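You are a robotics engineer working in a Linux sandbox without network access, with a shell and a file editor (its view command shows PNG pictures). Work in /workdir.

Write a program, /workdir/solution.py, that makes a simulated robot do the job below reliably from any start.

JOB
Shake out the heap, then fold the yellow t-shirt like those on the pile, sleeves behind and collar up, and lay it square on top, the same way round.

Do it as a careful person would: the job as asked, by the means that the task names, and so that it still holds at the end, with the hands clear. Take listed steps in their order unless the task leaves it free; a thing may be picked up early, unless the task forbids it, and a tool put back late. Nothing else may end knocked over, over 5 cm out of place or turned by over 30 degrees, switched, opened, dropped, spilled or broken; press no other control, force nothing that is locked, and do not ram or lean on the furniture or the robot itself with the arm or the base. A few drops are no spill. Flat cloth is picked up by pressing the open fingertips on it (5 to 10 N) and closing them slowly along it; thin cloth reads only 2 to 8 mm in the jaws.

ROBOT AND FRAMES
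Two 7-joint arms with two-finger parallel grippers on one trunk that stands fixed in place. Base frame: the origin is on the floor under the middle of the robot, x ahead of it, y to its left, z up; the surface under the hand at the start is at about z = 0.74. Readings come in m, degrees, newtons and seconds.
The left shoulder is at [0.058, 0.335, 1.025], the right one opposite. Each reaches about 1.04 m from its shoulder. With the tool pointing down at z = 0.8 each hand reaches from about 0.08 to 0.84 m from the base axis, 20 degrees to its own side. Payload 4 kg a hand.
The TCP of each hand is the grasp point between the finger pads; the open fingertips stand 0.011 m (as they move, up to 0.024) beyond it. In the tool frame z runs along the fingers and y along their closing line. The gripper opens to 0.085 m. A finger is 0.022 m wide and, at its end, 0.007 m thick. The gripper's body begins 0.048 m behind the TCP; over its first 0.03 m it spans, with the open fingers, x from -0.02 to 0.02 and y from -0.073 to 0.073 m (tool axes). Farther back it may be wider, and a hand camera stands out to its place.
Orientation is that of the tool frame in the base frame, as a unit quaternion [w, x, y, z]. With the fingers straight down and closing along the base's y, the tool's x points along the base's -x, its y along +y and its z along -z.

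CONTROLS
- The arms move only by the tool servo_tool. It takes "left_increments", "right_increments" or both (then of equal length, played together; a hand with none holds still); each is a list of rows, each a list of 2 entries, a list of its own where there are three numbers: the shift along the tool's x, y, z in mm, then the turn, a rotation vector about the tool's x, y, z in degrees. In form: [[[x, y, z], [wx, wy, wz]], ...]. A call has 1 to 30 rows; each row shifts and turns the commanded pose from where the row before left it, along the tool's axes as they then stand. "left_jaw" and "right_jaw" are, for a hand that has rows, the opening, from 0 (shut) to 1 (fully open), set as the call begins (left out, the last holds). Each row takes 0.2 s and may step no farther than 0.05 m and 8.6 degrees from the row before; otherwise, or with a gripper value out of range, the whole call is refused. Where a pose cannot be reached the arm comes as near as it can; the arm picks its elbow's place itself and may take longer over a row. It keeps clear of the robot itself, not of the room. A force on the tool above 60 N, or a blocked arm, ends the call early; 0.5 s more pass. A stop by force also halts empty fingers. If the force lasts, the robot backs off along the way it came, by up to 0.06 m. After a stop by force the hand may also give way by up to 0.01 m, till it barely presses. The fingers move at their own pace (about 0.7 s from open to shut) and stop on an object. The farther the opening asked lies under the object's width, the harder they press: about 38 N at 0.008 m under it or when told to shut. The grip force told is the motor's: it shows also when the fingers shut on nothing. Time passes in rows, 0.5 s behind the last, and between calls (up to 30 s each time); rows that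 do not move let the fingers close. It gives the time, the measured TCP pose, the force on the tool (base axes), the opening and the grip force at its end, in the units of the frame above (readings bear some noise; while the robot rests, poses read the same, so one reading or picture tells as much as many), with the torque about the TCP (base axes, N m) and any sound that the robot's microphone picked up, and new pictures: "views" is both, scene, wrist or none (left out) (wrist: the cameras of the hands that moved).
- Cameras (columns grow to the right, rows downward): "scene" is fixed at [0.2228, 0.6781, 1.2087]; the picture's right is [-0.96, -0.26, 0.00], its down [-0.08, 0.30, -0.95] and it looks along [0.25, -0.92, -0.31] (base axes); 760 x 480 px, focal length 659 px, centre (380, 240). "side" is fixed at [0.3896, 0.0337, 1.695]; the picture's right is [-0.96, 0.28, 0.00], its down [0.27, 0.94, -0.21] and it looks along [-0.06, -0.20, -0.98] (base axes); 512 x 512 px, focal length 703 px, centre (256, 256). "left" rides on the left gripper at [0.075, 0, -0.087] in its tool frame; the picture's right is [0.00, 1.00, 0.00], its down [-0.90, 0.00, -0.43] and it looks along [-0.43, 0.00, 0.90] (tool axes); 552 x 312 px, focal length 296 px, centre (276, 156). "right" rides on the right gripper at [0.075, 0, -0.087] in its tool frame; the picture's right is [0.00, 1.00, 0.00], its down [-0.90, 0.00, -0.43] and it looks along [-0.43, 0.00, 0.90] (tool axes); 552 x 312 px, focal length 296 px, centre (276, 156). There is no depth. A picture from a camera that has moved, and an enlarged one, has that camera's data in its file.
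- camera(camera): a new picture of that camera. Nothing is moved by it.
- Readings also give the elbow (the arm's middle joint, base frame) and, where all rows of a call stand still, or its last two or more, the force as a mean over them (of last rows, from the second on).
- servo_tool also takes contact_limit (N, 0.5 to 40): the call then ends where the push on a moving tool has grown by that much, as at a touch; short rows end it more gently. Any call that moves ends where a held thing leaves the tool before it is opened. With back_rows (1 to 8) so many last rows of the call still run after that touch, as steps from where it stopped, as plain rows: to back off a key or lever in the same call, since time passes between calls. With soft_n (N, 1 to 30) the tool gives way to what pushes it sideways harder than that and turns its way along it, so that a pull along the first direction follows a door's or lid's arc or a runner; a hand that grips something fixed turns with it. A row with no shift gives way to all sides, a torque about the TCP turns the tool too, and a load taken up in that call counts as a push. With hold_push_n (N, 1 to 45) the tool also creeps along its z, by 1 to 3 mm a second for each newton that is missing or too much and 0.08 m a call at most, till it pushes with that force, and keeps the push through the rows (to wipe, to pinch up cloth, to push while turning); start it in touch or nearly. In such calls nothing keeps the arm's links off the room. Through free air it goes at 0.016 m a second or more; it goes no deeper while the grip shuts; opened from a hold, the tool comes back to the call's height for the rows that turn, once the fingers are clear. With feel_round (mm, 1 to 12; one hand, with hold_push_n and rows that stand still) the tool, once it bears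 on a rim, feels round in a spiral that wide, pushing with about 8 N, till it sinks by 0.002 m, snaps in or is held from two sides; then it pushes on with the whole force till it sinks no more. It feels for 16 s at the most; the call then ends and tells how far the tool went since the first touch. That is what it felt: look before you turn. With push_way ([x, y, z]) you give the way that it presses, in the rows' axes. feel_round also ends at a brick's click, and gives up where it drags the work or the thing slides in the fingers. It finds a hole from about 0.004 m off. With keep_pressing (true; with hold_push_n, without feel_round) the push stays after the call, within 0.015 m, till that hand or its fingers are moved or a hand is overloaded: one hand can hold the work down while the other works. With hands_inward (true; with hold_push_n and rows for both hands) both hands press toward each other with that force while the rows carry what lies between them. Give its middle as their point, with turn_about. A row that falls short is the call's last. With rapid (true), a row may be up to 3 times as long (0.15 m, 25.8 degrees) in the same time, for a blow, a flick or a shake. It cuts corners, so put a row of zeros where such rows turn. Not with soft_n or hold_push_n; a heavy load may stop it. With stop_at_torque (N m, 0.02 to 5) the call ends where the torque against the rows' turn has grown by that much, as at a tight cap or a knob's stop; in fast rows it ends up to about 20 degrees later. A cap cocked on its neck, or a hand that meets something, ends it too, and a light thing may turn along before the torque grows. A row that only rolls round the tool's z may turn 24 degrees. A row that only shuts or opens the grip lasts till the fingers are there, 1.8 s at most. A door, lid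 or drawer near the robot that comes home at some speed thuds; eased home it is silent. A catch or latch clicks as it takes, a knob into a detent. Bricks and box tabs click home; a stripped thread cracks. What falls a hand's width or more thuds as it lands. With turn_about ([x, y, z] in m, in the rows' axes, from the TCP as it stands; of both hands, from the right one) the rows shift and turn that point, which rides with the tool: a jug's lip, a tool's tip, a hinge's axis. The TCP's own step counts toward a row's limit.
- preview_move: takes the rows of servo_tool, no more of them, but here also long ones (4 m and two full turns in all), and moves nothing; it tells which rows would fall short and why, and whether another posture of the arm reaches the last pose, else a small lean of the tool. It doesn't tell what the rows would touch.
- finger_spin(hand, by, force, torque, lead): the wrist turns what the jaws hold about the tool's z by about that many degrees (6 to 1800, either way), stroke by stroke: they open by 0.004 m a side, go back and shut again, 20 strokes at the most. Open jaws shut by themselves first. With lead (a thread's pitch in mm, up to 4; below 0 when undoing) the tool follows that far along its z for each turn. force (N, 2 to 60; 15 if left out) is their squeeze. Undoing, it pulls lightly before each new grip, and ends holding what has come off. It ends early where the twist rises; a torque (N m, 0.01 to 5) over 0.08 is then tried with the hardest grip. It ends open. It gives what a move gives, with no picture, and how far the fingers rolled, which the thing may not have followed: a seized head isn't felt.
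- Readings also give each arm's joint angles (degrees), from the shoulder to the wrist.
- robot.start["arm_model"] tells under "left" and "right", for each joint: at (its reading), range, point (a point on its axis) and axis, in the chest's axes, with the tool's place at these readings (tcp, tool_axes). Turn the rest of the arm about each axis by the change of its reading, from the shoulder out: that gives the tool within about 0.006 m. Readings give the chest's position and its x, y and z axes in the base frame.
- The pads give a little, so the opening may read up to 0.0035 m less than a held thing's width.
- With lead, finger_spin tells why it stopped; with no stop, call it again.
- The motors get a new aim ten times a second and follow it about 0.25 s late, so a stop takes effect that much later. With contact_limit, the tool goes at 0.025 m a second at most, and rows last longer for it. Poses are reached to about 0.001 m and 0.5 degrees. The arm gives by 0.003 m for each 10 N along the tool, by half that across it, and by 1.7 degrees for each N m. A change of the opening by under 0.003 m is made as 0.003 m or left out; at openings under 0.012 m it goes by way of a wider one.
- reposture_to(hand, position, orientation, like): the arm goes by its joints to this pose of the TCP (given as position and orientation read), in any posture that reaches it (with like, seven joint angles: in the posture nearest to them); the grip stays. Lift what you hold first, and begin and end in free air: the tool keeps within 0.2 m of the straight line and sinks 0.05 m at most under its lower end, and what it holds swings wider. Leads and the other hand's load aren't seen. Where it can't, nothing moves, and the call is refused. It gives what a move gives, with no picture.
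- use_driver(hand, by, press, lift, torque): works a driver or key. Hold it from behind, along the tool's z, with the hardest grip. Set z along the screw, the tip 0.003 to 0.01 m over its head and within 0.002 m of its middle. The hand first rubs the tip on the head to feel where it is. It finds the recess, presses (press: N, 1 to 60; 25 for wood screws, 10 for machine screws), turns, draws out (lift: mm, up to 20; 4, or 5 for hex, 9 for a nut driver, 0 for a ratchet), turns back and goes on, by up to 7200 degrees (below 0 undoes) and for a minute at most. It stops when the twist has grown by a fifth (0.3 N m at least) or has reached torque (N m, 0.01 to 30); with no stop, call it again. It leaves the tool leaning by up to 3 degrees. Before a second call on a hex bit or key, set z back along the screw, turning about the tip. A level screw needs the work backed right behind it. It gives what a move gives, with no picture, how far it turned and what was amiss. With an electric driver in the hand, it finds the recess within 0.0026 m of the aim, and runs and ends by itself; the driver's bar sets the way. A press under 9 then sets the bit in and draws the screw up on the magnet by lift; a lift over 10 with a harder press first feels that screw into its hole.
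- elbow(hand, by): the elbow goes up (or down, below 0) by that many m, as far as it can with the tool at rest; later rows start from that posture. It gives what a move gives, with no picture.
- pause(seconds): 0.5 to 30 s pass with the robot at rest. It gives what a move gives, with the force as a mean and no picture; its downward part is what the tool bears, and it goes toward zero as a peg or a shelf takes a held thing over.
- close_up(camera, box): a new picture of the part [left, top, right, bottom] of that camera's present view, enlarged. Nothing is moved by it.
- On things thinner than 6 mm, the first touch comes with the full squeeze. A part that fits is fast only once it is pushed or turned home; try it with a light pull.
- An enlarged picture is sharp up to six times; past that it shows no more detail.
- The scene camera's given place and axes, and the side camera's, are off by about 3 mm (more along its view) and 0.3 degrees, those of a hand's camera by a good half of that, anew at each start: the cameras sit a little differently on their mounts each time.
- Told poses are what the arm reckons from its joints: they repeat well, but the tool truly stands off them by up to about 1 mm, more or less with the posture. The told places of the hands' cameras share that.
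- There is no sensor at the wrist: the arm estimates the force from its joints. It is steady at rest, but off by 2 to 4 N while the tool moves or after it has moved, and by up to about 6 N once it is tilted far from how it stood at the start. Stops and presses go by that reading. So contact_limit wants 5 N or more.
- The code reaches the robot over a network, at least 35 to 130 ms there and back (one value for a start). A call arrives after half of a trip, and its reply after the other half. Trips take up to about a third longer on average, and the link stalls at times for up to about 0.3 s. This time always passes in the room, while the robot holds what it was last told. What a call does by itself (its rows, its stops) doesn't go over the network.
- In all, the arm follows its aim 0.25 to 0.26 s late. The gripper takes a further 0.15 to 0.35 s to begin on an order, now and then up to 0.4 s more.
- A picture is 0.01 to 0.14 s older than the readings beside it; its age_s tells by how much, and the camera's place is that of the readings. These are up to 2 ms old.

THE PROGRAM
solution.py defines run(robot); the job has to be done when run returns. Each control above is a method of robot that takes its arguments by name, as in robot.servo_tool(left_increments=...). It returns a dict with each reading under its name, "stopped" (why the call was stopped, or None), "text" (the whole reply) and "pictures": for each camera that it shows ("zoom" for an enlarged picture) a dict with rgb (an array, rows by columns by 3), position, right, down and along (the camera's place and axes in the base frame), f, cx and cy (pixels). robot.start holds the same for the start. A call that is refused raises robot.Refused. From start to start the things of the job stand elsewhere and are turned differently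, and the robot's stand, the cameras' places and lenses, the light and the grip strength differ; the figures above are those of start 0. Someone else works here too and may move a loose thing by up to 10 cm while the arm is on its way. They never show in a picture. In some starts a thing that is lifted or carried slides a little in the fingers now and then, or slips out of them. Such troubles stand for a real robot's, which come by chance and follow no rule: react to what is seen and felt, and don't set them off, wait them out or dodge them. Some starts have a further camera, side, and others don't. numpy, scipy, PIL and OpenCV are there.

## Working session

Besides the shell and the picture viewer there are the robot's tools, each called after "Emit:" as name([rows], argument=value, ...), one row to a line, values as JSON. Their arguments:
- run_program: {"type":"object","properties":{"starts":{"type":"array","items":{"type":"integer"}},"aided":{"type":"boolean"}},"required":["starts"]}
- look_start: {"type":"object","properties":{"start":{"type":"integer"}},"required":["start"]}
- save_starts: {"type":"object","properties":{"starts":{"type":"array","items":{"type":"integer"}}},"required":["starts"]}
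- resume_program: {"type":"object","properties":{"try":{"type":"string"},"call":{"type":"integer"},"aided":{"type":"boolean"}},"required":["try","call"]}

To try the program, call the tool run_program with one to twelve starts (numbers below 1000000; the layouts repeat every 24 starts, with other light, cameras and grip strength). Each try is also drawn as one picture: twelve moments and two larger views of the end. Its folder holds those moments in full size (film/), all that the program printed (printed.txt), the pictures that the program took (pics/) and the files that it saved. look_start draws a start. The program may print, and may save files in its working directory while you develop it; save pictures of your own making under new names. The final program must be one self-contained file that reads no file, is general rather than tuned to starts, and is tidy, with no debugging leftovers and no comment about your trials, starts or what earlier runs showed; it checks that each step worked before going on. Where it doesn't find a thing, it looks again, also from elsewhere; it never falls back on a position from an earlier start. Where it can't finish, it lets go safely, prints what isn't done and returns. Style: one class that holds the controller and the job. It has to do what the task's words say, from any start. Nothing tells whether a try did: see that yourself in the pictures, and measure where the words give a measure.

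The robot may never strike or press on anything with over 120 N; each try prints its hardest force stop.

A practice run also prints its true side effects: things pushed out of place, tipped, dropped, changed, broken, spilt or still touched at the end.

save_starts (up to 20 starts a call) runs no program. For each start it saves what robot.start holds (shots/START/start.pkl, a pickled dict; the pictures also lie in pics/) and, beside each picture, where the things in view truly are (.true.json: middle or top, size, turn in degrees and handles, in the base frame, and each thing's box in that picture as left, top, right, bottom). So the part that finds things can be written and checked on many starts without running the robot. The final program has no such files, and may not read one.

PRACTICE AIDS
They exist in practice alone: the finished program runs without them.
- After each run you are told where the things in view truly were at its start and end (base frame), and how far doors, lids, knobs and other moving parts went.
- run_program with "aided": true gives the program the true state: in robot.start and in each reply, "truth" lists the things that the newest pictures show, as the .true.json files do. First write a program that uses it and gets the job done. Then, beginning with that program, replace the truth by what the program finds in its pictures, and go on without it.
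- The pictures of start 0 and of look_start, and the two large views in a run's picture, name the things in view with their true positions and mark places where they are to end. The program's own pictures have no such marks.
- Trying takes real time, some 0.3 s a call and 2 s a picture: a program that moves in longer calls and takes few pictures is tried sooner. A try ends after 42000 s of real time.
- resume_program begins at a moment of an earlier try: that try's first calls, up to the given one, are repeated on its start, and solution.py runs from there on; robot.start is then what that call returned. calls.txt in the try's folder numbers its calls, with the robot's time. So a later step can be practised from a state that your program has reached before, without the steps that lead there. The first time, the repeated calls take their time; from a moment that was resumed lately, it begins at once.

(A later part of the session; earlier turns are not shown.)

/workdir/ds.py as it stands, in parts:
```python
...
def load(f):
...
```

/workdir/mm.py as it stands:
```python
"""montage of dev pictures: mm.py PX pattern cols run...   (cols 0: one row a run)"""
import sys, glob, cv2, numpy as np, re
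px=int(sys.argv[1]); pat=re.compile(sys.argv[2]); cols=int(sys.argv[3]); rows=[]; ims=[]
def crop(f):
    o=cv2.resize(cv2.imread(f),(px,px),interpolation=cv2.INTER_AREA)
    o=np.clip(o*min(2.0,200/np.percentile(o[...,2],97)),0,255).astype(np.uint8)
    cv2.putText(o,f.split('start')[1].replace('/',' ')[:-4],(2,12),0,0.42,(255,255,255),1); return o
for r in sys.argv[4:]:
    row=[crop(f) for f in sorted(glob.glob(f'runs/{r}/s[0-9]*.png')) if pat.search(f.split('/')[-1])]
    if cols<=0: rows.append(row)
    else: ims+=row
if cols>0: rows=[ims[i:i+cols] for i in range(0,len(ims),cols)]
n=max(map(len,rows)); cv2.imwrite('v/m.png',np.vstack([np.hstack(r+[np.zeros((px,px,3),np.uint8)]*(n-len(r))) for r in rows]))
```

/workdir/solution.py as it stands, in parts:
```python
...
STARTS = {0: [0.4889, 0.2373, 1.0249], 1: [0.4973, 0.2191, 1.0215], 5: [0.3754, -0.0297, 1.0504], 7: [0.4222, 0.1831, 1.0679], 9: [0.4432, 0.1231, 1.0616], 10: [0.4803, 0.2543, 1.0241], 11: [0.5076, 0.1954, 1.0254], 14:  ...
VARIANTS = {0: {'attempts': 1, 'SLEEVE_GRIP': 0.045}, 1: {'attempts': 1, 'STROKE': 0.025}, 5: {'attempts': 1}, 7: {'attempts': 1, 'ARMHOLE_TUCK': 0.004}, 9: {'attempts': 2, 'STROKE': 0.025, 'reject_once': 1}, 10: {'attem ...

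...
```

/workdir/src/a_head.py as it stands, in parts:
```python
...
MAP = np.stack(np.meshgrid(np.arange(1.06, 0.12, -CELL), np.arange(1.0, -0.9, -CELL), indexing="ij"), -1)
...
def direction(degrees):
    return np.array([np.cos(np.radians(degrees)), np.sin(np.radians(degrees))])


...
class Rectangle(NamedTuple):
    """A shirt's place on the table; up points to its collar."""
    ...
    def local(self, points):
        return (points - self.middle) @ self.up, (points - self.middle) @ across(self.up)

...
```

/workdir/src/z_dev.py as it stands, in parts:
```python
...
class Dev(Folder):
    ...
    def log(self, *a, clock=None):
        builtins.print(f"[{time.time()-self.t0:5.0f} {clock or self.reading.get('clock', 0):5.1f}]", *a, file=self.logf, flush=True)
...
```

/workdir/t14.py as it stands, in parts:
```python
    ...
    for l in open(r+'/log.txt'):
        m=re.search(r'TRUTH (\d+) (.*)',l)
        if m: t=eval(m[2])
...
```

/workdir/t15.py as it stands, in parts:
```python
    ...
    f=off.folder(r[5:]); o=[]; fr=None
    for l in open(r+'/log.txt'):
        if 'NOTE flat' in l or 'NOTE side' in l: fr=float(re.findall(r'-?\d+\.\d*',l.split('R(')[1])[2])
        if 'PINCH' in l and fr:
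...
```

View /workdir/v/ends.png

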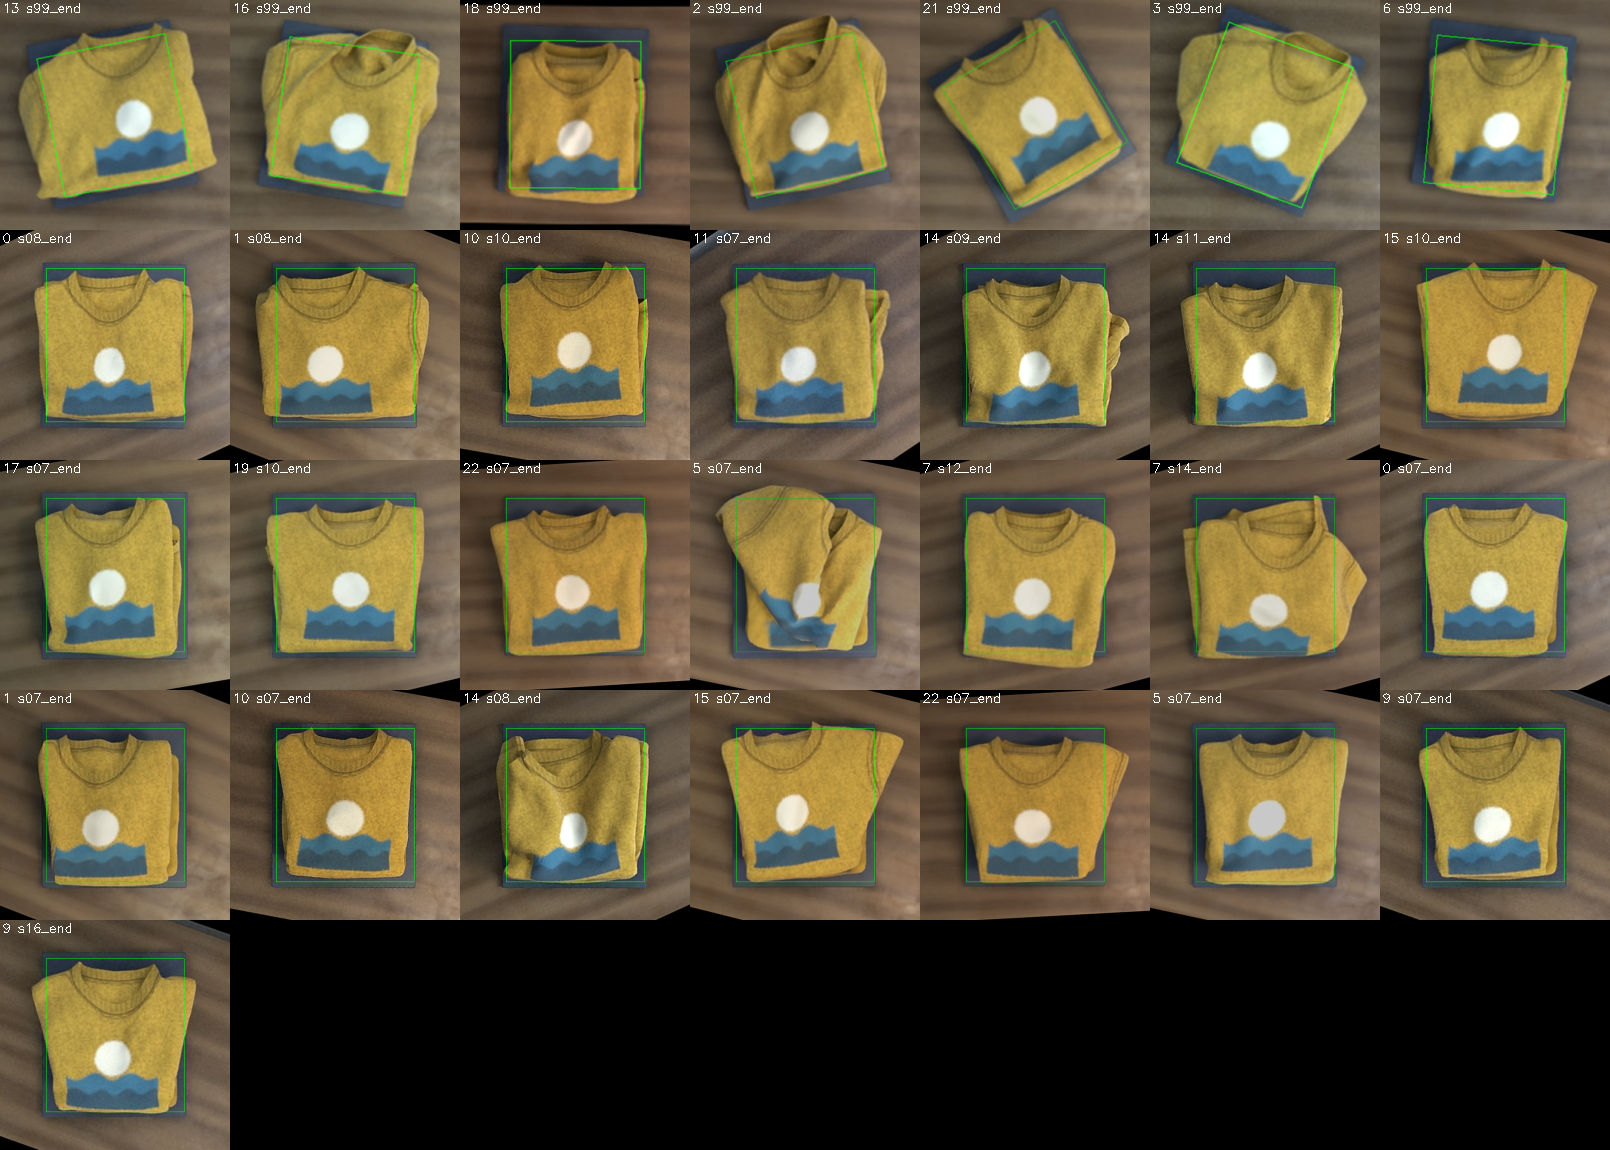

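View /workdir/runs/014_start22/film.png

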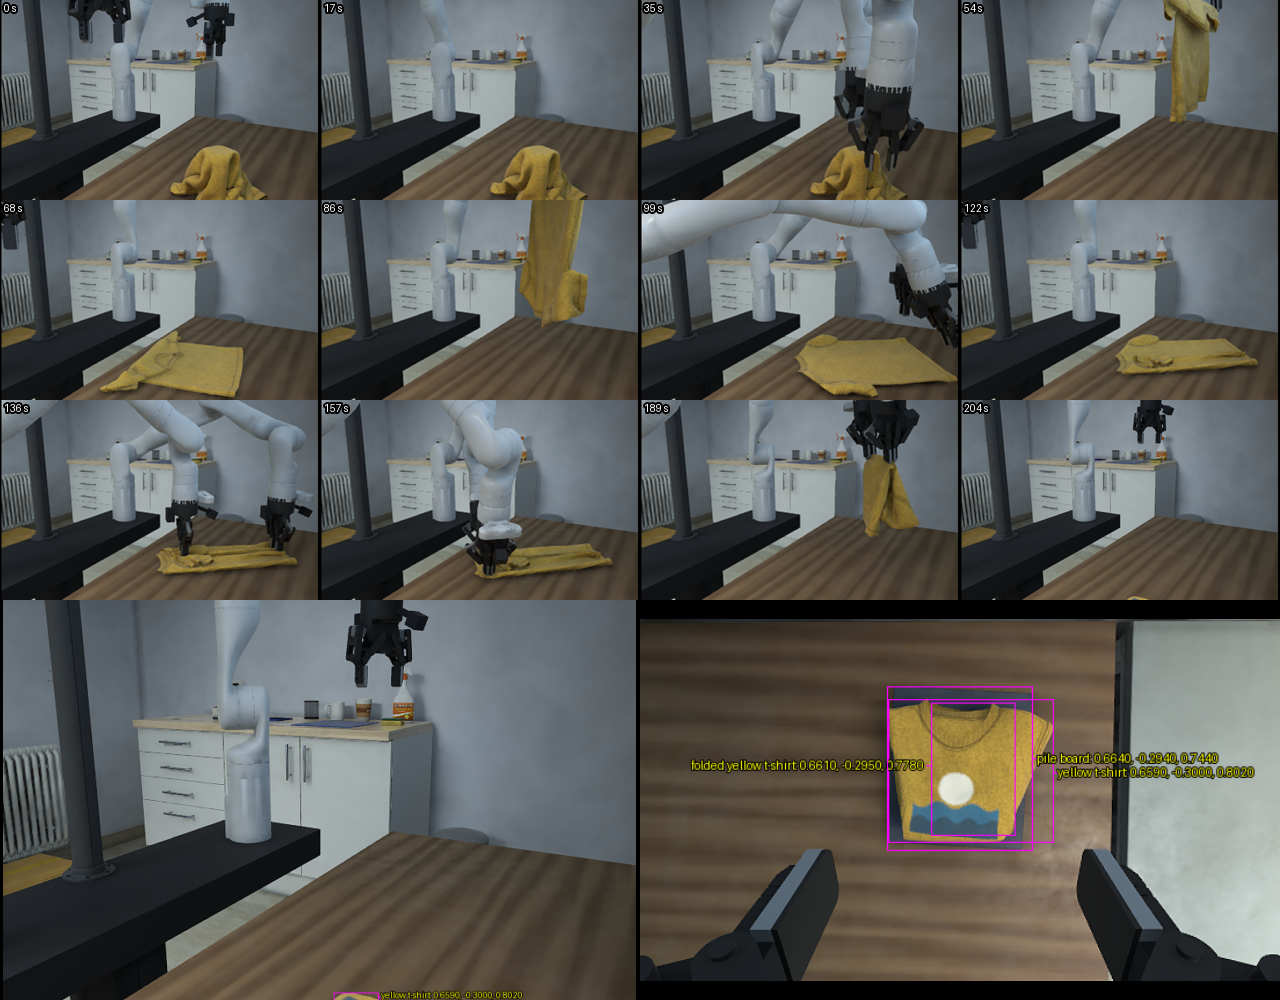

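```bash
cd /workdir && cat > pk.py <<'E'
"""upright crops of the packet looks: pk.py glob..."""
import sys,glob,re,cv2,numpy as np
ims=[]
for g in sys.argv[1:]:
  for d in sorted(glob.glob('runs/'+g)):
    k=None
    for l in open(d+'/log.txt'):
        m=re.search(r'TRUTH (\d+) ',l)
        if m: k=int(m.group(1))
        m=re.search(r'NOTE packet fit R\(\[.*?\] (\S+) L(\S+) W(\S+)\)',l)
        if m:
            i=cv2.imread(f'{d}/s{k:02d}.png'); h=float(m.group(1))
            M=cv2.getRotationMatrix2D((270.,270.),-h,1.0); M[:,2]+=np.array([130,140])-270
            o=cv2.warpAffine(i,M,(260,280),flags=cv2.INTER_CUBIC); o=np.clip(o*min(2.0,215/np.percentile(o[...,2],97)),0,255).astype(np.uint8)
            cv2.putText(o,f"{d[5:].replace('start','')} L{m.group(2)} W{m.group(3)}",(2,12),0,.42,(255,255,255),1); ims.append(o)
cols=6; ims+=[ims[0]*0]*(-len(ims)%cols)
cv2.imwrite('v/m.png',np.vstack([np.hstack(ims[i:i+cols]) for i in range(0,len(ims),cols)]))
E
python3 pk.py '013_*' '014_*'
```

```text
(no output)
```

View /workdir/v/m.png

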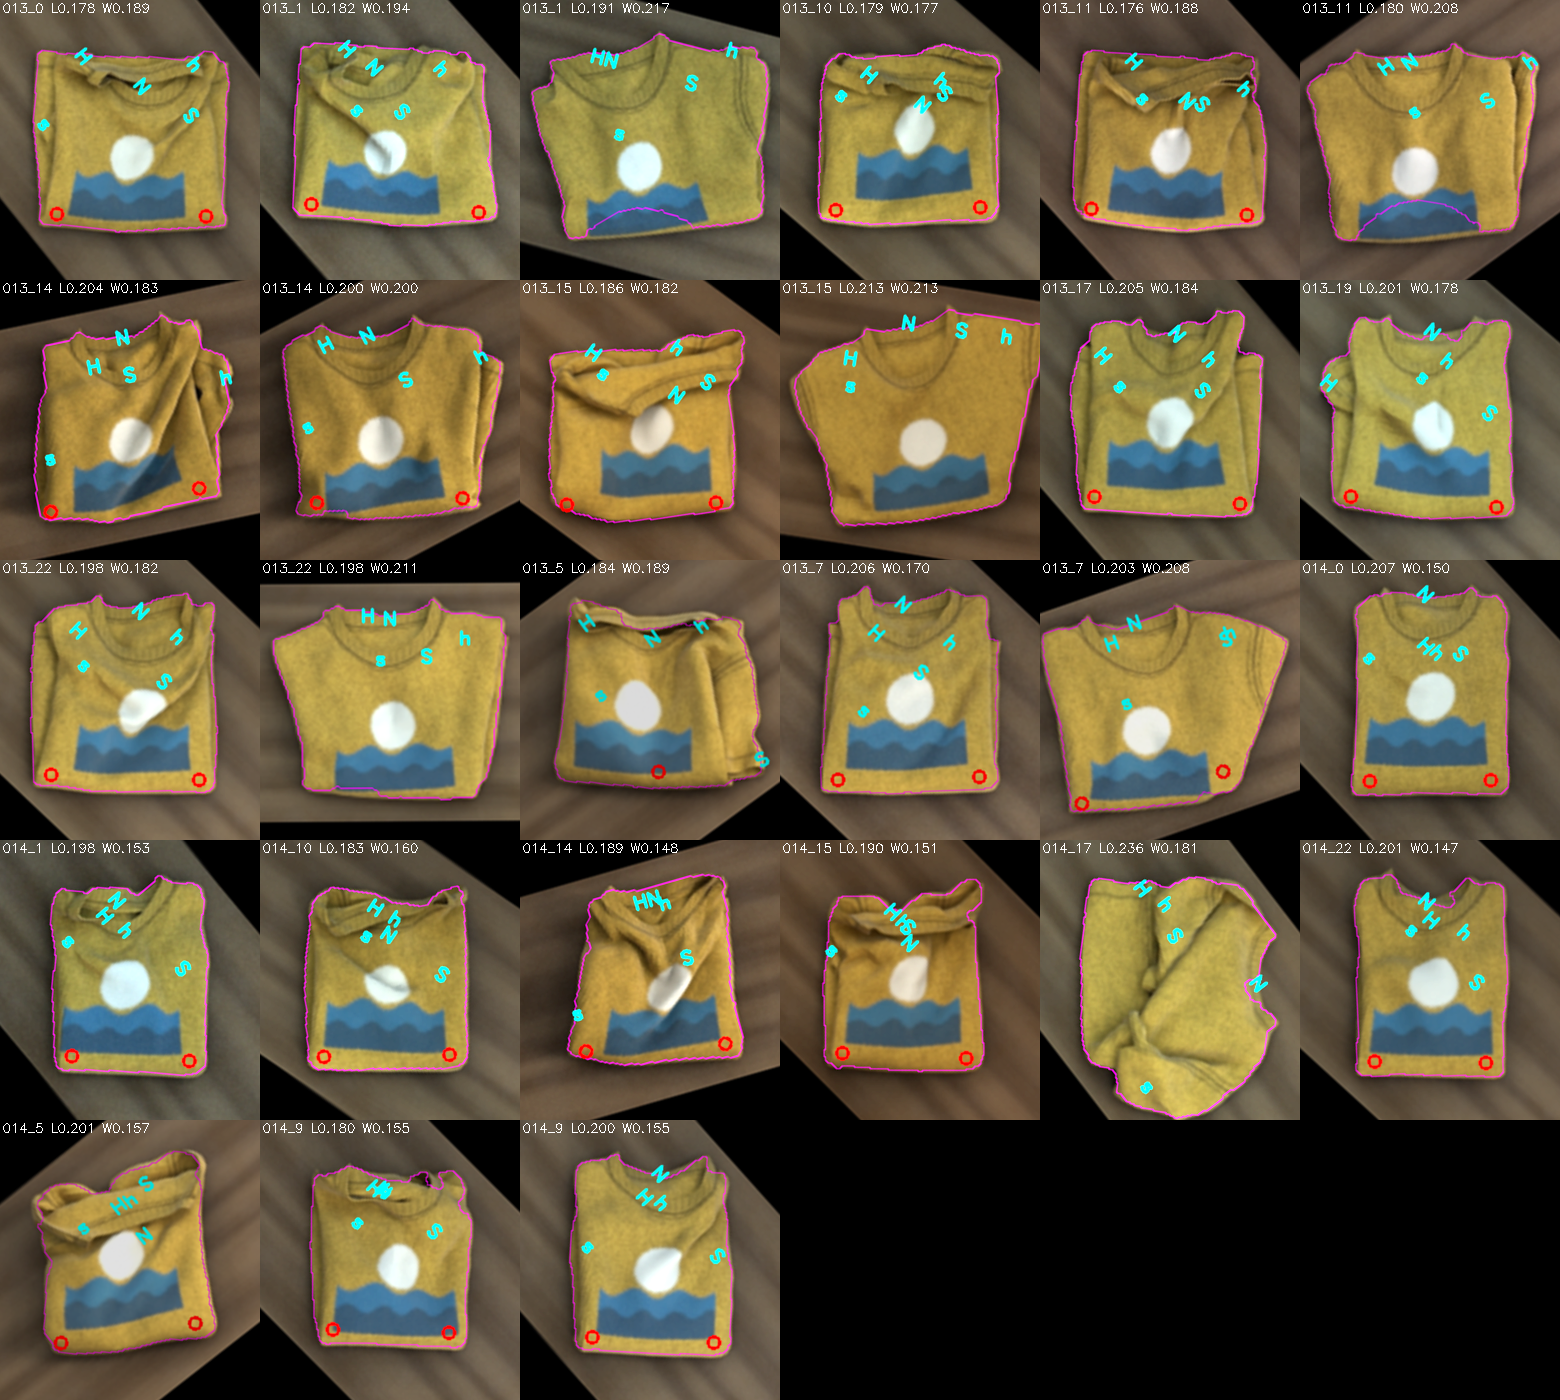

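View /workdir/runs/014_start22/film/10_189s.png

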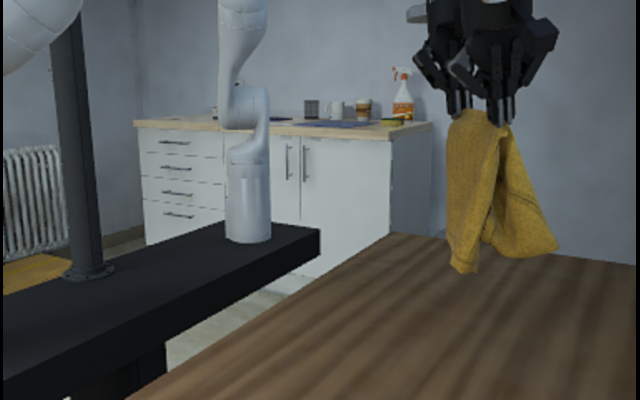

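```bash
cd /workdir && python3 - <<'E'
import glob,re
for d in sorted(glob.glob('runs/01[0-4]_*'),key=lambda s:int(s.split('start')[1])):
    try:
        for l in open(d+'/log.txt'):
            m=re.search(r'NOTE (0\.\d+ .*R\(.*)',l)
            if m and l.count('R(')==2: print(d[5:],m.group(1)[:170]); break
    except Exception as e: pass
E
python3 mm.py 260 's0[3-6]\.' 0 014_start0 014_start22 014_start15 014_start10 014_start9; cat mk_mock.py | head -50; cat mk_run.sh
```

```text
014_start0 0.214 0.786 -0.53 0.532 R([ 0.442 -0.271] -24.4 L0.184 W0.173) 0.786 0.121 R([0.469 0.121] -135.0 L0.385 W0.285)
013_start0 0.214 0.786 -0.53 0.532 R([ 0.442 -0.272] -24.4 L0.184 W0.174) 0.786 0.12 R([0.469 0.1  ] -135.0 L0.385 W0.285)
014_start1 0.214 0.788 -0.534 0.53 R([ 0.411 -0.266] 21.0 L0.188 W0.175) 0.783 0.124 R([0.469 0.124] -135.0 L0.385 W0.285)
013_start1 0.214 0.788 -0.534 0.53 R([ 0.411 -0.266] 21.0 L0.188 W0.175) 0.783 0.124 R([0.469 0.084] -135.0 L0.385 W0.285)
014_start5 0.36 0.938 -0.784 0.286 R([ 0.626 -0.517] 11.7 L0.188 W0.174) 0.788 0.0 R([ 0.6  -0.04] 145.0 L0.385 W0.285)
013_start5 0.362 0.936 -0.782 0.286 R([ 0.626 -0.517] 11.6 L0.188 W0.174) 0.788 0.0 R([ 0.597 -0.04 ] 145.0 L0.385 W0.285)
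013_start7 0.36 0.936 -0.478 0.582 R([ 0.593 -0.196] -15.2 L0.185 W0.173) 0.789 0.186 R([0.595 0.186] -145.0 L0.385 W0.285)
014_start7 0.36 0.936 -0.478 0.582 R([ 0.593 -0.196] -15.3 L0.185 W0.174) 0.788 0.187 R([0.6   0.187] -145.0 L0.385 W0.285)
014_start9 0.264 0.838 -0.584 0.488 R([ 0.652 -0.34 ] 19.3 L0.187 W0.174) 0.786 0.048 R([0.519 0.048] -135.0 L0.385 W0.285)
013_start9 0.264 0.838 -0.584 0.488 R([ 0.652 -0.34 ] 19.4 L0.188 W0.174) 0.786 0.048 R([0.509 0.028] -140.0 L0.385 W0.285)
013_start10 0.264 0.838 -0.482 0.582 R([ 0.633 -0.228] 9.8 L0.185 W0.173) 0.788 0.148 R([0.509 0.148] -140.0 L0.385 W0.285)
014_start10 0.266 0.838 -0.484 0.582 R([ 0.633 -0.229] 9.8 L0.185 W0.173) 0.789 0.147 R([0.506 0.147] -145.0 L0.385 W0.285)
014_start11 0.214 0.788 -0.536 0.534 R([ 0.59  -0.277] -34.1 L0.186 W0.174) 0.786 0.122 R([0.454 0.122] -145.0 L0.385 W0.285)
013_start11 0.214 0.788 -0.536 0.534 R([ 0.59  -0.277] -33.7 L0.186 W0.174) 0.786 0.122 R([0.459 0.082] -140.0 L0.385 W0.285)
013_start14 0.41 0.964 -0.238 0.824 R([0.66  0.025] -24.4 L0.184 W0.173) 0.786 0.417 R([0.645 0.357] 165.0 L0.385 W0.285)
014_start14 0.41 0.968 -0.24 0.826 R([0.66  0.025] -24.6 L0.185 W0.173) 0.786 0.417 R([0.65  0.357] 160.0 L0.385 W0.285)
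013_start15 0.26 0.836 -0.482 0.576 R([ 0.587 -0.194] 13.6 L0.189 W0.174) 0.787 0.188 R([0.495 0.168] -145.0 L0.385 W0.285)
014_start15 0.26 0.836 -0.484 0.576 R([ 0.588 -0.195] 13.5 L0.185 W0.173) 0.792 0.186 R([0.5   0.186] -145.0 L0.385 W0.285)
014_start17 0.214 0.79 -0.486 0.58 R([ 0.497 -0.181] -9.9 L0.189 W0.177) 0.781 0.198 R([0.469 0.198] -135.0 L0.385 W0.285)
013_start17 0.214 0.79 -0.486 0.58 R([ 0.497 -0.181] -9.9 L0.189 W0.176) 0.782 0.197 R([0.469 0.197] -135.0 L0.385 W0.285)
014_start19 0.36 0.934 -0.484 0.582 R([ 0.639 -0.221] -13.6 L0.186 W0.174) 0.785 0.16 R([0.6  0.18] -145.0 L0.385 W0.285)
013_start19 0.36 0.934 -0.484 0.582 R([ 0.639 -0.221] -13.6 L0.186 W0.174) 0.785 0.16 R([0.605 0.16 ] -140.0 L0.385 W0.285)
013_start22 0.314 0.886 -0.538 0.534 R([ 0.663 -0.293] -3.4 L0.181 W0.169) 0.801 0.071 R([0.559 0.091] -140.0 L0.385 W0.285)
014_start22 0.314 0.886 -0.536 0.534 R([ 0.663 -0.293] -3.3 L0.184 W0.171) 0.798 0.072 R([0.554 0.112] -145.0 L0.385 W0.285)
import sys,os,pickle,numpy as np,cv2,json,glob
sys.path.insert(0,'/workdir'); os.chdir('/workdir')
from mock import *
import solution as S, off
def poly(R,P):
    m=np.zeros(S.MAP.shape[:2],np.uint8); cv2.fillPoly(m,[np.array([S.cell_of(R.point(*p))[::-1] for p in P]).round().astype(np.int32)],1)
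    return dict(shirt=m>0,blue=m>9,image=np.dstack([m*200]*3))
def tee(R,sides=()):
    h=R.length/2
    full=[(-h,.143),(h-.155,.145),(h-.16,.185),(h-.095,.21),(h-.05,.145),(h,.05),(h-.01,0)]; st=[(-h,.087),(h-.02,.087),(h,.05),(h-.01,0)]
    return poly(R,(st if 1 in sides else full)+[(a,-b) for a,b in (st if -1 in sides else full)[::-1]])
GEO={5:(.36,-.782,.286),14:(.41,-.238,.824),4:(.362,-.48,.58),16:(.36,-.584,.482),21:(.214,-.532,.534),6:(.21,-.534,.538),13:(.212,-.586,.484),12:(.262,-.482,.58),8:(.312,-.456,.532),0:(.21,-.53,.53),1:(.21,-.53,.53),11:(.26,-.53,.53),15:(.21,-.48,.48),20:(.26,-.484,.584),23:(.262,-.584,.486),17:(.26,-.48,.48),10:(.26,-.5,.5),9:(.31,-.6,.45),19:(.36,-.48,.48),22:(.36,-.53,.53)}
GEO.update({7:(.36,-.478,.582),10:(.264,-.482,.582),11:(.214,-.536,.534),15:(.26,-.482,.576),17:(.214,-.486,.58),19:(.36,-.484,.582),22:(.314,-.538,.534)})
for s in map(int,sys.argv[1:]):
    os.chdir('/workdir'); m=Mock([]); m.render=lambda h:{}; T=off.true_pile(s); near,right,left=GEO.get(s,(.31,-.53,.53))
    heap=[t for f in glob.glob(f'shots/{s}/pics/*.true.json') for t in json.load(open(f))['things'] if t['name']=='yellow t-shirt'][0]
    os.makedirs('/tmp/mock',exist_ok=True); os.chdir('/tmp/mock')
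    d=S.Dev(m); d.V={}; n=[0]; low=[9,None]; wall=[-9]
    send=d.send
    def spy(poses,*a,**k):
        for h,seq in poses.items():
            for p,R in seq:
                b=p+R.apply(S.HAND_BALLS[1:,:3]); r=S.HAND_BALLS[1:,3]; g=np.maximum(b[:,2]-r-0.789,T.outside(b[:,:2])-r).min(); g=min(g,(b[:,2]-r-.74).min()+.01)
                if g<low[0]: low[:]=g,(n[0],h)
                wall[:]=max(tuple(wall),((b[:,0]+r).max()-near-.572,n[0]))
        return send(poses,*a,**k)
    d.send=spy
    def survey():
        d.withdraw(); d.near,d.far,d.right_end,d.left_end,d.pile,d.pile_top=near,near+.572,right,left,T._replace(length=.186,width=.174),.789
        hand='left' if T.middle[1]>.1 else 'right'; d.picture_over(T.middle+[0,.16 if T.middle[1]<S.SHOULDER[hand][1] else -.16],hand); d.picture_over(T.middle); d.choose_places()
    d.survey=survey; d.measure_pile=lambda p:None; d.lies_square=lambda:bool(d.picture_over(T.middle)) or True
    second=lambda:S.Rectangle(np.array([d.near+.17,d.work_y]),S.direction(177),.385,.285)
    def look():
        y=d.work_y; hand='left' if y>0 else 'right'; y=np.clip(y,S.SHOULDER[hand][1]-.22,S.SHOULDER[hand][1]+.22)
        d.picture_from(hand,(np.array([max(d.near+0.075,0.32),y,1.32]),180.0*S.SIDE[hand],(30,0))); n[0]+=1; p=d.flat_place
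        v=[None,lambda:tee(second()),lambda:tee(second()),lambda:tee(p),lambda:tee(p,(1,)),lambda:tee(p,(1,-1)),lambda:tee(S.Rectangle(p.point(-.105,0),-p.up,.2,.17),(1,-1))][n[0]]()
        if n[0]==6: v['blue']=v['shirt']
        d.view=v; return v
    oc=np.array(heap['own_corners'])[:,:2]
    d.find_corners=lambda m:[(c+.01*S.unit(c-heap['centre'][:2]),S.unit(c-heap['centre'][:2]),.01) for c in oc[2:]]
    d.follow=lambda fr,*a:fr
    d.look=look; d.find_collar=lambda v,s:s.points(np.array([[.19,.05],[.19,-.05]])); d.find_hem=lambda v,l=None: None if n[0]==1 else second() if n[0]==2 else d.flat_place
    try: d.work(1); res='ok'
    except Exception as e: import traceback; res=traceback.format_exc()[-160:]
    L=open('log.txt').read().splitlines()
    P=[eval(l.split('PINCH')[1]) for l in L if 'PINCH' in l]
    print(s,res,round(m.clock),round(S.heading(d.flat_place.up)),'gap',round(low[0],3),low[1],'wall',round(wall[0],3),wall[1],' '.join('/'.join(f"{v[1]}:{v[2]}" for v in p.values()) for p in P),*[l[13:] for l in L if 'PRINT' in l],flush=True)
timeout 570 python3 mk_mock.py "$@" 2>&1 | cut -c1-220 | awk '/^IK/{n++; if(n<2)print; next}{print $0, (n?"(IK x" n ")":""); n=0}'
```

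View /workdir/v/m.png

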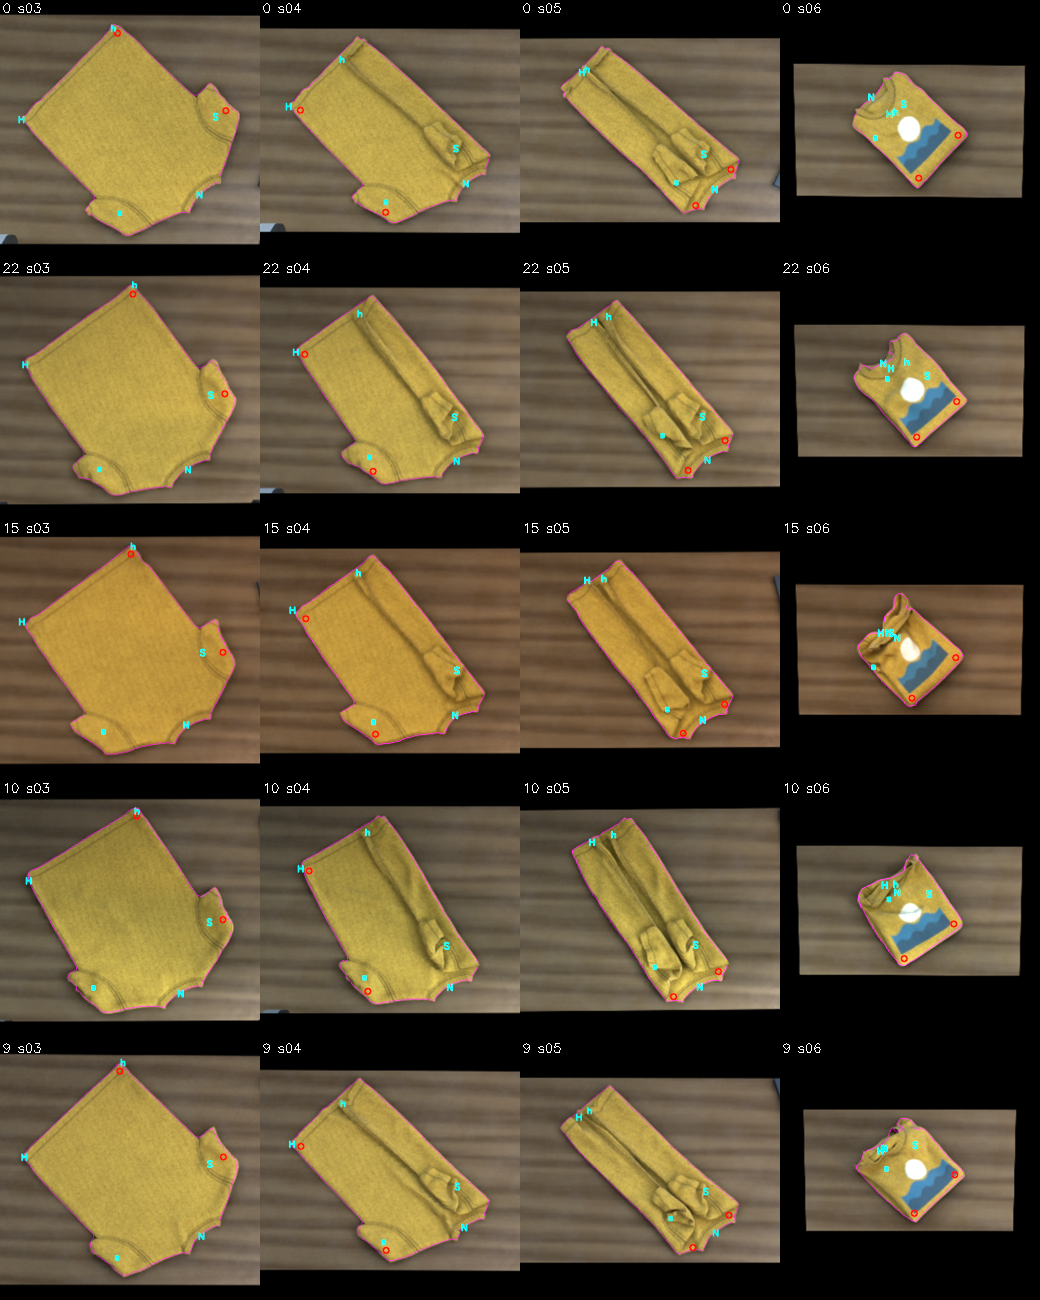

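```bash
cd /workdir && cp -r src src_v5 && cat > sw.py <<'E'
"""strip widths along the length: sw.py glob..."""
import sys,glob,re,numpy as np
import solution as S
for g in sys.argv[1:]:
  for d in sorted(glob.glob('runs/'+g)):
    k=None; n=0; var=''
    for l in open(d+'/log.txt'):
        if 'NOTE variant' in l: var=l.split('variant')[1].strip().replace("'attempts': 1",'').replace("'",'')
        m=re.search(r'TRUTH (\d+) ',l)
        if m: k=int(m.group(1))
        if 'NOTE flat' in l: n=0
        m=re.search(r'NOTE side R\(\[\s*(\S+)\s+(\S+)\s*\] (\S+) L(\S+) W(\S+)\)',l)
        if m:
            n+=1
            if n==2:
                x,y,h,L,W=map(float,m.groups()); R=S.Rectangle(np.array([x,y]),S.direction(h),L,W)
                mask=np.load(f'{d}/s{k:02d}.npz')['shirt']; a,b=R.local(S.MAP[mask])
                out=[]
                for at in (-.17,-.09,0,.08,.15):
                    s=b[abs(a-at)<.005]; out.append(f'{s.max()*1000:3.0f}/{-s.min()*1000:3.0f}')
                print(d[5:].ljust(12),' '.join(out),var[:110])
E
python3 sw.py '013_*' '014_*'; grep -n "SIDE_MARGIN\|crease" src_v4/d_job.py | head; grep -n "^[A-Z_]* = " src_v4/a_head.py | tail -14
```

```text
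165:    def turn_over(self, choices, crease, way, bite, height=0.004, landing=0.012):
166:        """Pinch the cloth and lay it over a crease, given by its middle and the way across it.
171:            beyond = (crease - point) @ way
177:        starts = self.pinch(plan[0], way, plan[1], bite, crease + 0.2 * way, height)
187:        """Fold one side with its sleeve onto the back, then whatever still sticks out beyond the crease."""
188:        crease, out = self.pile.width / 2 + SIDE_ALLOWANCE, side * across(shirt.up)
195:                self.turn_over(choices, shirt.point(0, side * crease), -out, SIDE_BITE)
202:            if ((MAP[view["shirt"]] - shirt.middle) @ out).max() < crease + 0.012:
221:        """The folded shirt on the table, measured from its crease; up is roughly the way to its collar."""
236:        """Lift the folded shirt by its crease and lay it on a target, collar first; floor and level are the heights under the two."""
24:TIP = 0.024                 # shut fingertips beyond the TCP
25:OPEN = 0.085
26:CELL = 0.002                # cell size of the maps seen from above
27:MAP = np.stack(np.meshgrid(np.arange(1.06, 0.12, -CELL), np.arange(1.0, -0.9, -CELL), indexing="ij"), -1)
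29:FARTHEST = 0.965            # how far from its shoulder a hand still works on the table
30:EMPTY = 0.0005              # shut fingers that read less than this hold nothing
31:PUSH = 7.0                  # force of the fingertips on the cloth in a pinch
32:SPREAD_BITE = 0.03          # opening of the fingers for a pinch: to shake the shirt out,
33:SIDE_BITE = 0.026           # ... to fold a side,
34:HALF_BITE = 0.03            # ... to fold it in half
35:CREASE_BITE = 0.028         # ... and to carry it by its crease
36:SIDE_ALLOWANCE = 0.004      # cloth that the roll of a side's crease takes up
37:UPPER_SHARE = 0.51          # the share of the shirt's length that shows on top when it is folded
40:ARMHOLE = 0.09              # from the collar's end of the shirt down to the middle of the armholeTraceback (most recent call last):
  File "/workdir/sw.py", line 17, in <module>
    mask=np.load(f'{d}/s{k:02d}.npz')['shirt']; a,b=R.local(S.MAP[mask])
         ~~~~~~~^^^^^^^^^^^^^^^^^^^^^
    fid = stack.enter_context(open(os.fspath(file), "rb"))
                              ~~~~^^^^^^^^^^^^^^^^^^^^^^^
FileNotFoundError: [Errno 2] No such file or directory: 'runs/013_start0/s06.npz'
```

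```bash
cd /workdir && for s in 11 17 19; do echo == $s; grep -n "PRINT\|NOTE held\|PINCH\|ODD\|NOTE side\|NOTE flat\|NOTE packet" runs/014_start$s/log.txt | cut -c1-200 | head -36 | tail -22; done
```

```text
== 11
14:[  101  27.4] PINCH {'l': ([0.384, 0.087], 0, 0), 'r': ([0.503, -0.056], 0, 0)}
19:[  646  38.8] NOTE held [0.0039, 0.0039] 
21:[  956  47.1] #16 servo_tool rows=28 {'contact_limit': 5.0} | l 0.4950 0.3365 1.1911 E 0.23 0.47 1.38 F 0.8 -2.0 -1.5 w 3.9 | r 0.4926 -0.0909 1.1888 E 0.20 -0.20 1.40 F -0.5 3.0 -0.1 w 3.6 ODD {'s
33:[ 1433  64.5] PINCH {'r': ([0.502, 0.045], 0, 0), 'l': ([0.486, 0.29], 0, 0)}
38:[ 1745  77.9] NOTE held [0.0031, 0.0036] 
52:[ 2975  98.1] NOTE flat R([0.468 0.126] -144.1 L0.384 W0.288) call 40
53:[ 2975  98.1] PINCH {'l': ([0.685, 0.123], 0, 0), 'r': ([0.47, -0.051], 0, 0)}
58:[ 3164 106.9] NOTE held [0.0025, 0.0036] 
65:[ 3488 117.9] NOTE side R([0.475 0.121] -144.7 L0.384 W0.288) strip R([0.454 0.155] -149.2 L0.386 W0.233) call 50
66:[ 3488 117.9] PINCH {'l': ([0.541, 0.329], 0, 0), 'r': ([0.298, 0.194], 0, 0)}
67:[ 3502 121.5] #51 servo_tool rows=7 {'rapid': True} | l 0.5092 0.2992 0.9310 E 0.26 0.12 1.33 F 1.3 -0.3 -0.6 w 26.3 | r 0.3128 0.0706 0.9106 E 0.17 -0.15 1.39 F -1.1 0.1 0.7 w 26.0 ODD {'right han
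74:[ 3905 144.3] NOTE held [0.0031, 0.0036] 
81:[ 4204 154.4] NOTE side R([0.474 0.123] -142.9 L0.384 W0.288) strip R([0.474 0.123] -140.9 L0.391 W0.149) call 63
82:[ 4204 154.4] PINCH {'r': ([0.372, -0.027], 0, 0), 'l': ([0.307, 0.055], 0, 0)}
90:[ 4633 170.9] NOTE held [0.0025, 0.0011] RETRY
92:[ 4819 176.4] PRINT Beginning anew: the cloth is not in the fingers
96:[ 4949 182.9] #75 servo_tool rows=3 {} | r 0.6341 0.1756 0.9744 E 0.39 -0.11 1.17 F 0.2 -0.1 -0.8 w 84.8 ODD {'right hand out of reach, approached as far as the arm can': 'row 3 (row 3: joint 4 at 
== 17
97:[ 4425 179.0] NOTE packet fit R([0.548 0.233] 52.5 L0.236 W0.181) 0.0
98:[ 4425 179.0] PRINT Beginning anew: the shirt is not folded like those on the pile
111:[ 4488 197.6] PINCH {'l': ([0.648, 0.28], 0, 0), 'r': ([0.461, 0.186], 0, 0)}
116:[ 4734 207.3] NOTE held [0.0048, 0.0053] 
118:[ 4989 213.7] #91 servo_tool rows=26 {'contact_limit': 5.0} | l 0.4932 0.3419 1.1903 E 0.19 0.39 1.42 F -0.5 -1.4 0.3 w 4.5 | r 0.4916 0.0454 1.1873 E 0.29 -0.21 1.36 F 0.6 2.4 0.5 w 4.8 ODD {'sto
130:[ 5548 230.4] PINCH {'l': ([0.282, 0.317], 10, 18), 'r': ([0.279, 0.033], 0, 0)}
135:[ 5791 243.3] NOTE held [0.0059, 0.0045] 
137:[ 5952 249.8] #106 servo_tool rows=19 {'contact_limit': 5.0} | l 0.4958 0.3562 1.1905 E 0.20 0.40 1.42 F 0.1 -3.2 -0.4 w 4.8 | r 0.4908 0.0336 1.1903 E 0.28 -0.22 1.37 F 1.6 3.1 -0.1 w 4.5 ODD {'s
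149:[ 6269 264.7] PINCH {'l': ([0.274, 0.347], -10, 21), 'r': ([0.277, 0.058], 0, 0)}
154:[ 6496 278.0] NOTE held [0.0039, 0.0064] 
156:[ 6627 282.8] #121 servo_tool rows=18 {'contact_limit': 5.0} | l 0.4958 0.3574 1.1918 E 0.21 0.44 1.40 F -0.7 -2.5 0.4 w 3.9 | r 0.4916 0.0307 1.1896 E 0.28 -0.22 1.37 F 1.8 1.6 -0.2 w 5.9 ODD {'s
168:[ 6938 298.7] PINCH {'l': ([0.284, 0.355], -10, 18), 'r': ([0.276, 0.061], 0, 0)}
173:[ 7169 311.9] NOTE held [0.0053, 0.0064] 
175:[ 7309 317.0] #136 servo_tool rows=18 {'contact_limit': 5.0} | l 0.4956 0.3624 1.1907 E 0.19 0.35 1.42 F -1.3 -2.4 0.5 w 4.8 | r 0.4912 0.0227 1.1903 E 0.28 -0.23 1.37 F 0.6 3.6 0.4 w 6.4 ODD {'st
187:[ 7721 332.1] PINCH {'l': ([0.275, 0.355], -10, 21), 'r': ([0.274, 0.052], 0, 0)}
192:[ 8098 345.4] NOTE held [0.0059, 0.0064] 
194:[ 8283 351.5] #151 servo_tool rows=17 {'contact_limit': 5.0} | l 0.4956 0.3619 1.1889 E 0.19 0.33 1.42 F -0.2 -1.8 -0.6 w 5.9 | r 0.4896 0.0236 1.1917 E 0.27 -0.22 1.37 F 1.7 1.5 -1.0 w 6.4 ODD {'
206:[ 8566 366.8] PINCH {'l': ([0.278, 0.355], 0, 24), 'r': ([0.278, 0.044], 0, 0)}
211:[ 8688 376.9] NOTE held [0.0053, 0.0073] 
213:[ 8846 383.7] #166 servo_tool rows=16 {'contact_limit': 5.0} | l 0.4937 0.3680 1.1912 E 0.20 0.31 1.42 F 1.0 -2.5 -0.9 w 4.8 | r 0.4912 0.0211 1.1896 E 0.28 -0.22 1.37 F 0.6 2.9 -1.0 w 6.7 ODD {'s
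225:[ 9183 400.2] PINCH {'l': ([0.278, 0.351], -10, 21), 'r': ([0.281, 0.033], 0, 0)}
230:[ 9352 410.5] NOTE held [0.0036, 0.0059] 
== 19
14:[  106  29.3] PINCH {'l': ([0.626, 0.195], 0, 0), 'r': ([0.683, 0.021], 0, 9)}
19:[  578  42.2] NOTE held [0.0035, 0.0045] 
33:[ 1309  68.7] PINCH {'r': ([0.636, 0.046], 0, 0), 'l': ([0.669, 0.3], 0, 0)}
38:[ 1446  76.8] NOTE held [0.0032, 0.0032] 
52:[ 2007  97.4] NOTE flat R([0.611 0.193] -143.7 L0.388 W0.288) call 40
53:[ 2007  97.4] PINCH {'l': ([0.83, 0.193], 0, 21), 'r': ([0.623, 0.001], 0, 0)}
58:[ 2547 110.8] NOTE held [0.004, 0.0061] 
65:[ 2966 121.7] NOTE side R([0.609 0.198] -144.5 L0.388 W0.288) strip R([0.587 0.232] -148.5 L0.395 W0.222) call 50
66:[ 2966 121.7] PINCH {'l': ([0.678, 0.405], 0, 0), 'r': ([0.434, 0.264], 0, 0)}
67:[ 2989 128.9] #51 servo_tool rows=7 {'rapid': True} | l 0.6692 0.3985 0.8774 E 0.39 0.28 1.28 F -1.5 -0.9 1.1 w 25.9 | r 0.4342 0.2613 0.8622 E 0.28 -0.02 1.20 F -0.5 0.4 0.7 w 25.9 ODD {'left hand
71:[ 3420 138.3] NOTE held [0.0035, 0.0072] 
72:[ 3616 141.2] #55 servo_tool rows=8 {} | l 0.6931 0.3832 0.8062 E 0.42 0.28 1.23 F -1.2 -1.0 0.3 w 3.5 | r 0.4437 0.2472 0.8095 E 0.29 -0.02 1.19 F -0.3 1.0 0.7 w 3.2 ODD {'right hand out of reach,
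73:[ 3616 141.2] PRINT Looking at the side anew: a move was cut short
75:[ 3681 143.6] #57 servo_tool rows=3 {} | l 0.6932 0.3839 0.8268 E 0.42 0.28 1.24 F -0.4 -0.6 0.3 w 17.6 | r 0.4431 0.2477 0.8246 E 0.29 -0.02 1.19 F -1.3 -0.4 1.9 w 18.4 ODD {'right hand out of rea
79:[ 3696 147.2] PINCH {'l': ([0.674, 0.412], 0, 0), 'r': ([0.434, 0.265], 0, 0)}
80:[ 3707 151.5] #61 servo_tool rows=7 {'rapid': True} | l 0.6649 0.4025 0.8849 E 0.39 0.28 1.29 F -0.1 -0.7 0.9 w 25.9 | r 0.4339 0.2647 0.8691 E 0.28 -0.02 1.21 F -0.4 0.3 0.2 w 25.6 ODD {'left hand
82:[ 3720 155.4] #63 servo_tool rows=3 {} | r 0.4343 0.2647 0.8890 E 0.27 -0.02 1.21 F -0.2 0.0 2.2 w 85.1 ODD {'right hand out of reach, approached as far as the arm can': 'row 1 (row 1: the arm woul
89:[ 4129 178.3] NOTE held [0.0048, 0.0035] 
96:[ 4371 188.8] NOTE side R([0.614 0.196] -142.3 L0.388 W0.288) strip R([0.614 0.194] -142.2 L0.390 W0.137) call 75
97:[ 4371 188.8] PRINT Beginning anew: the sides are not folded to the pile's width
```

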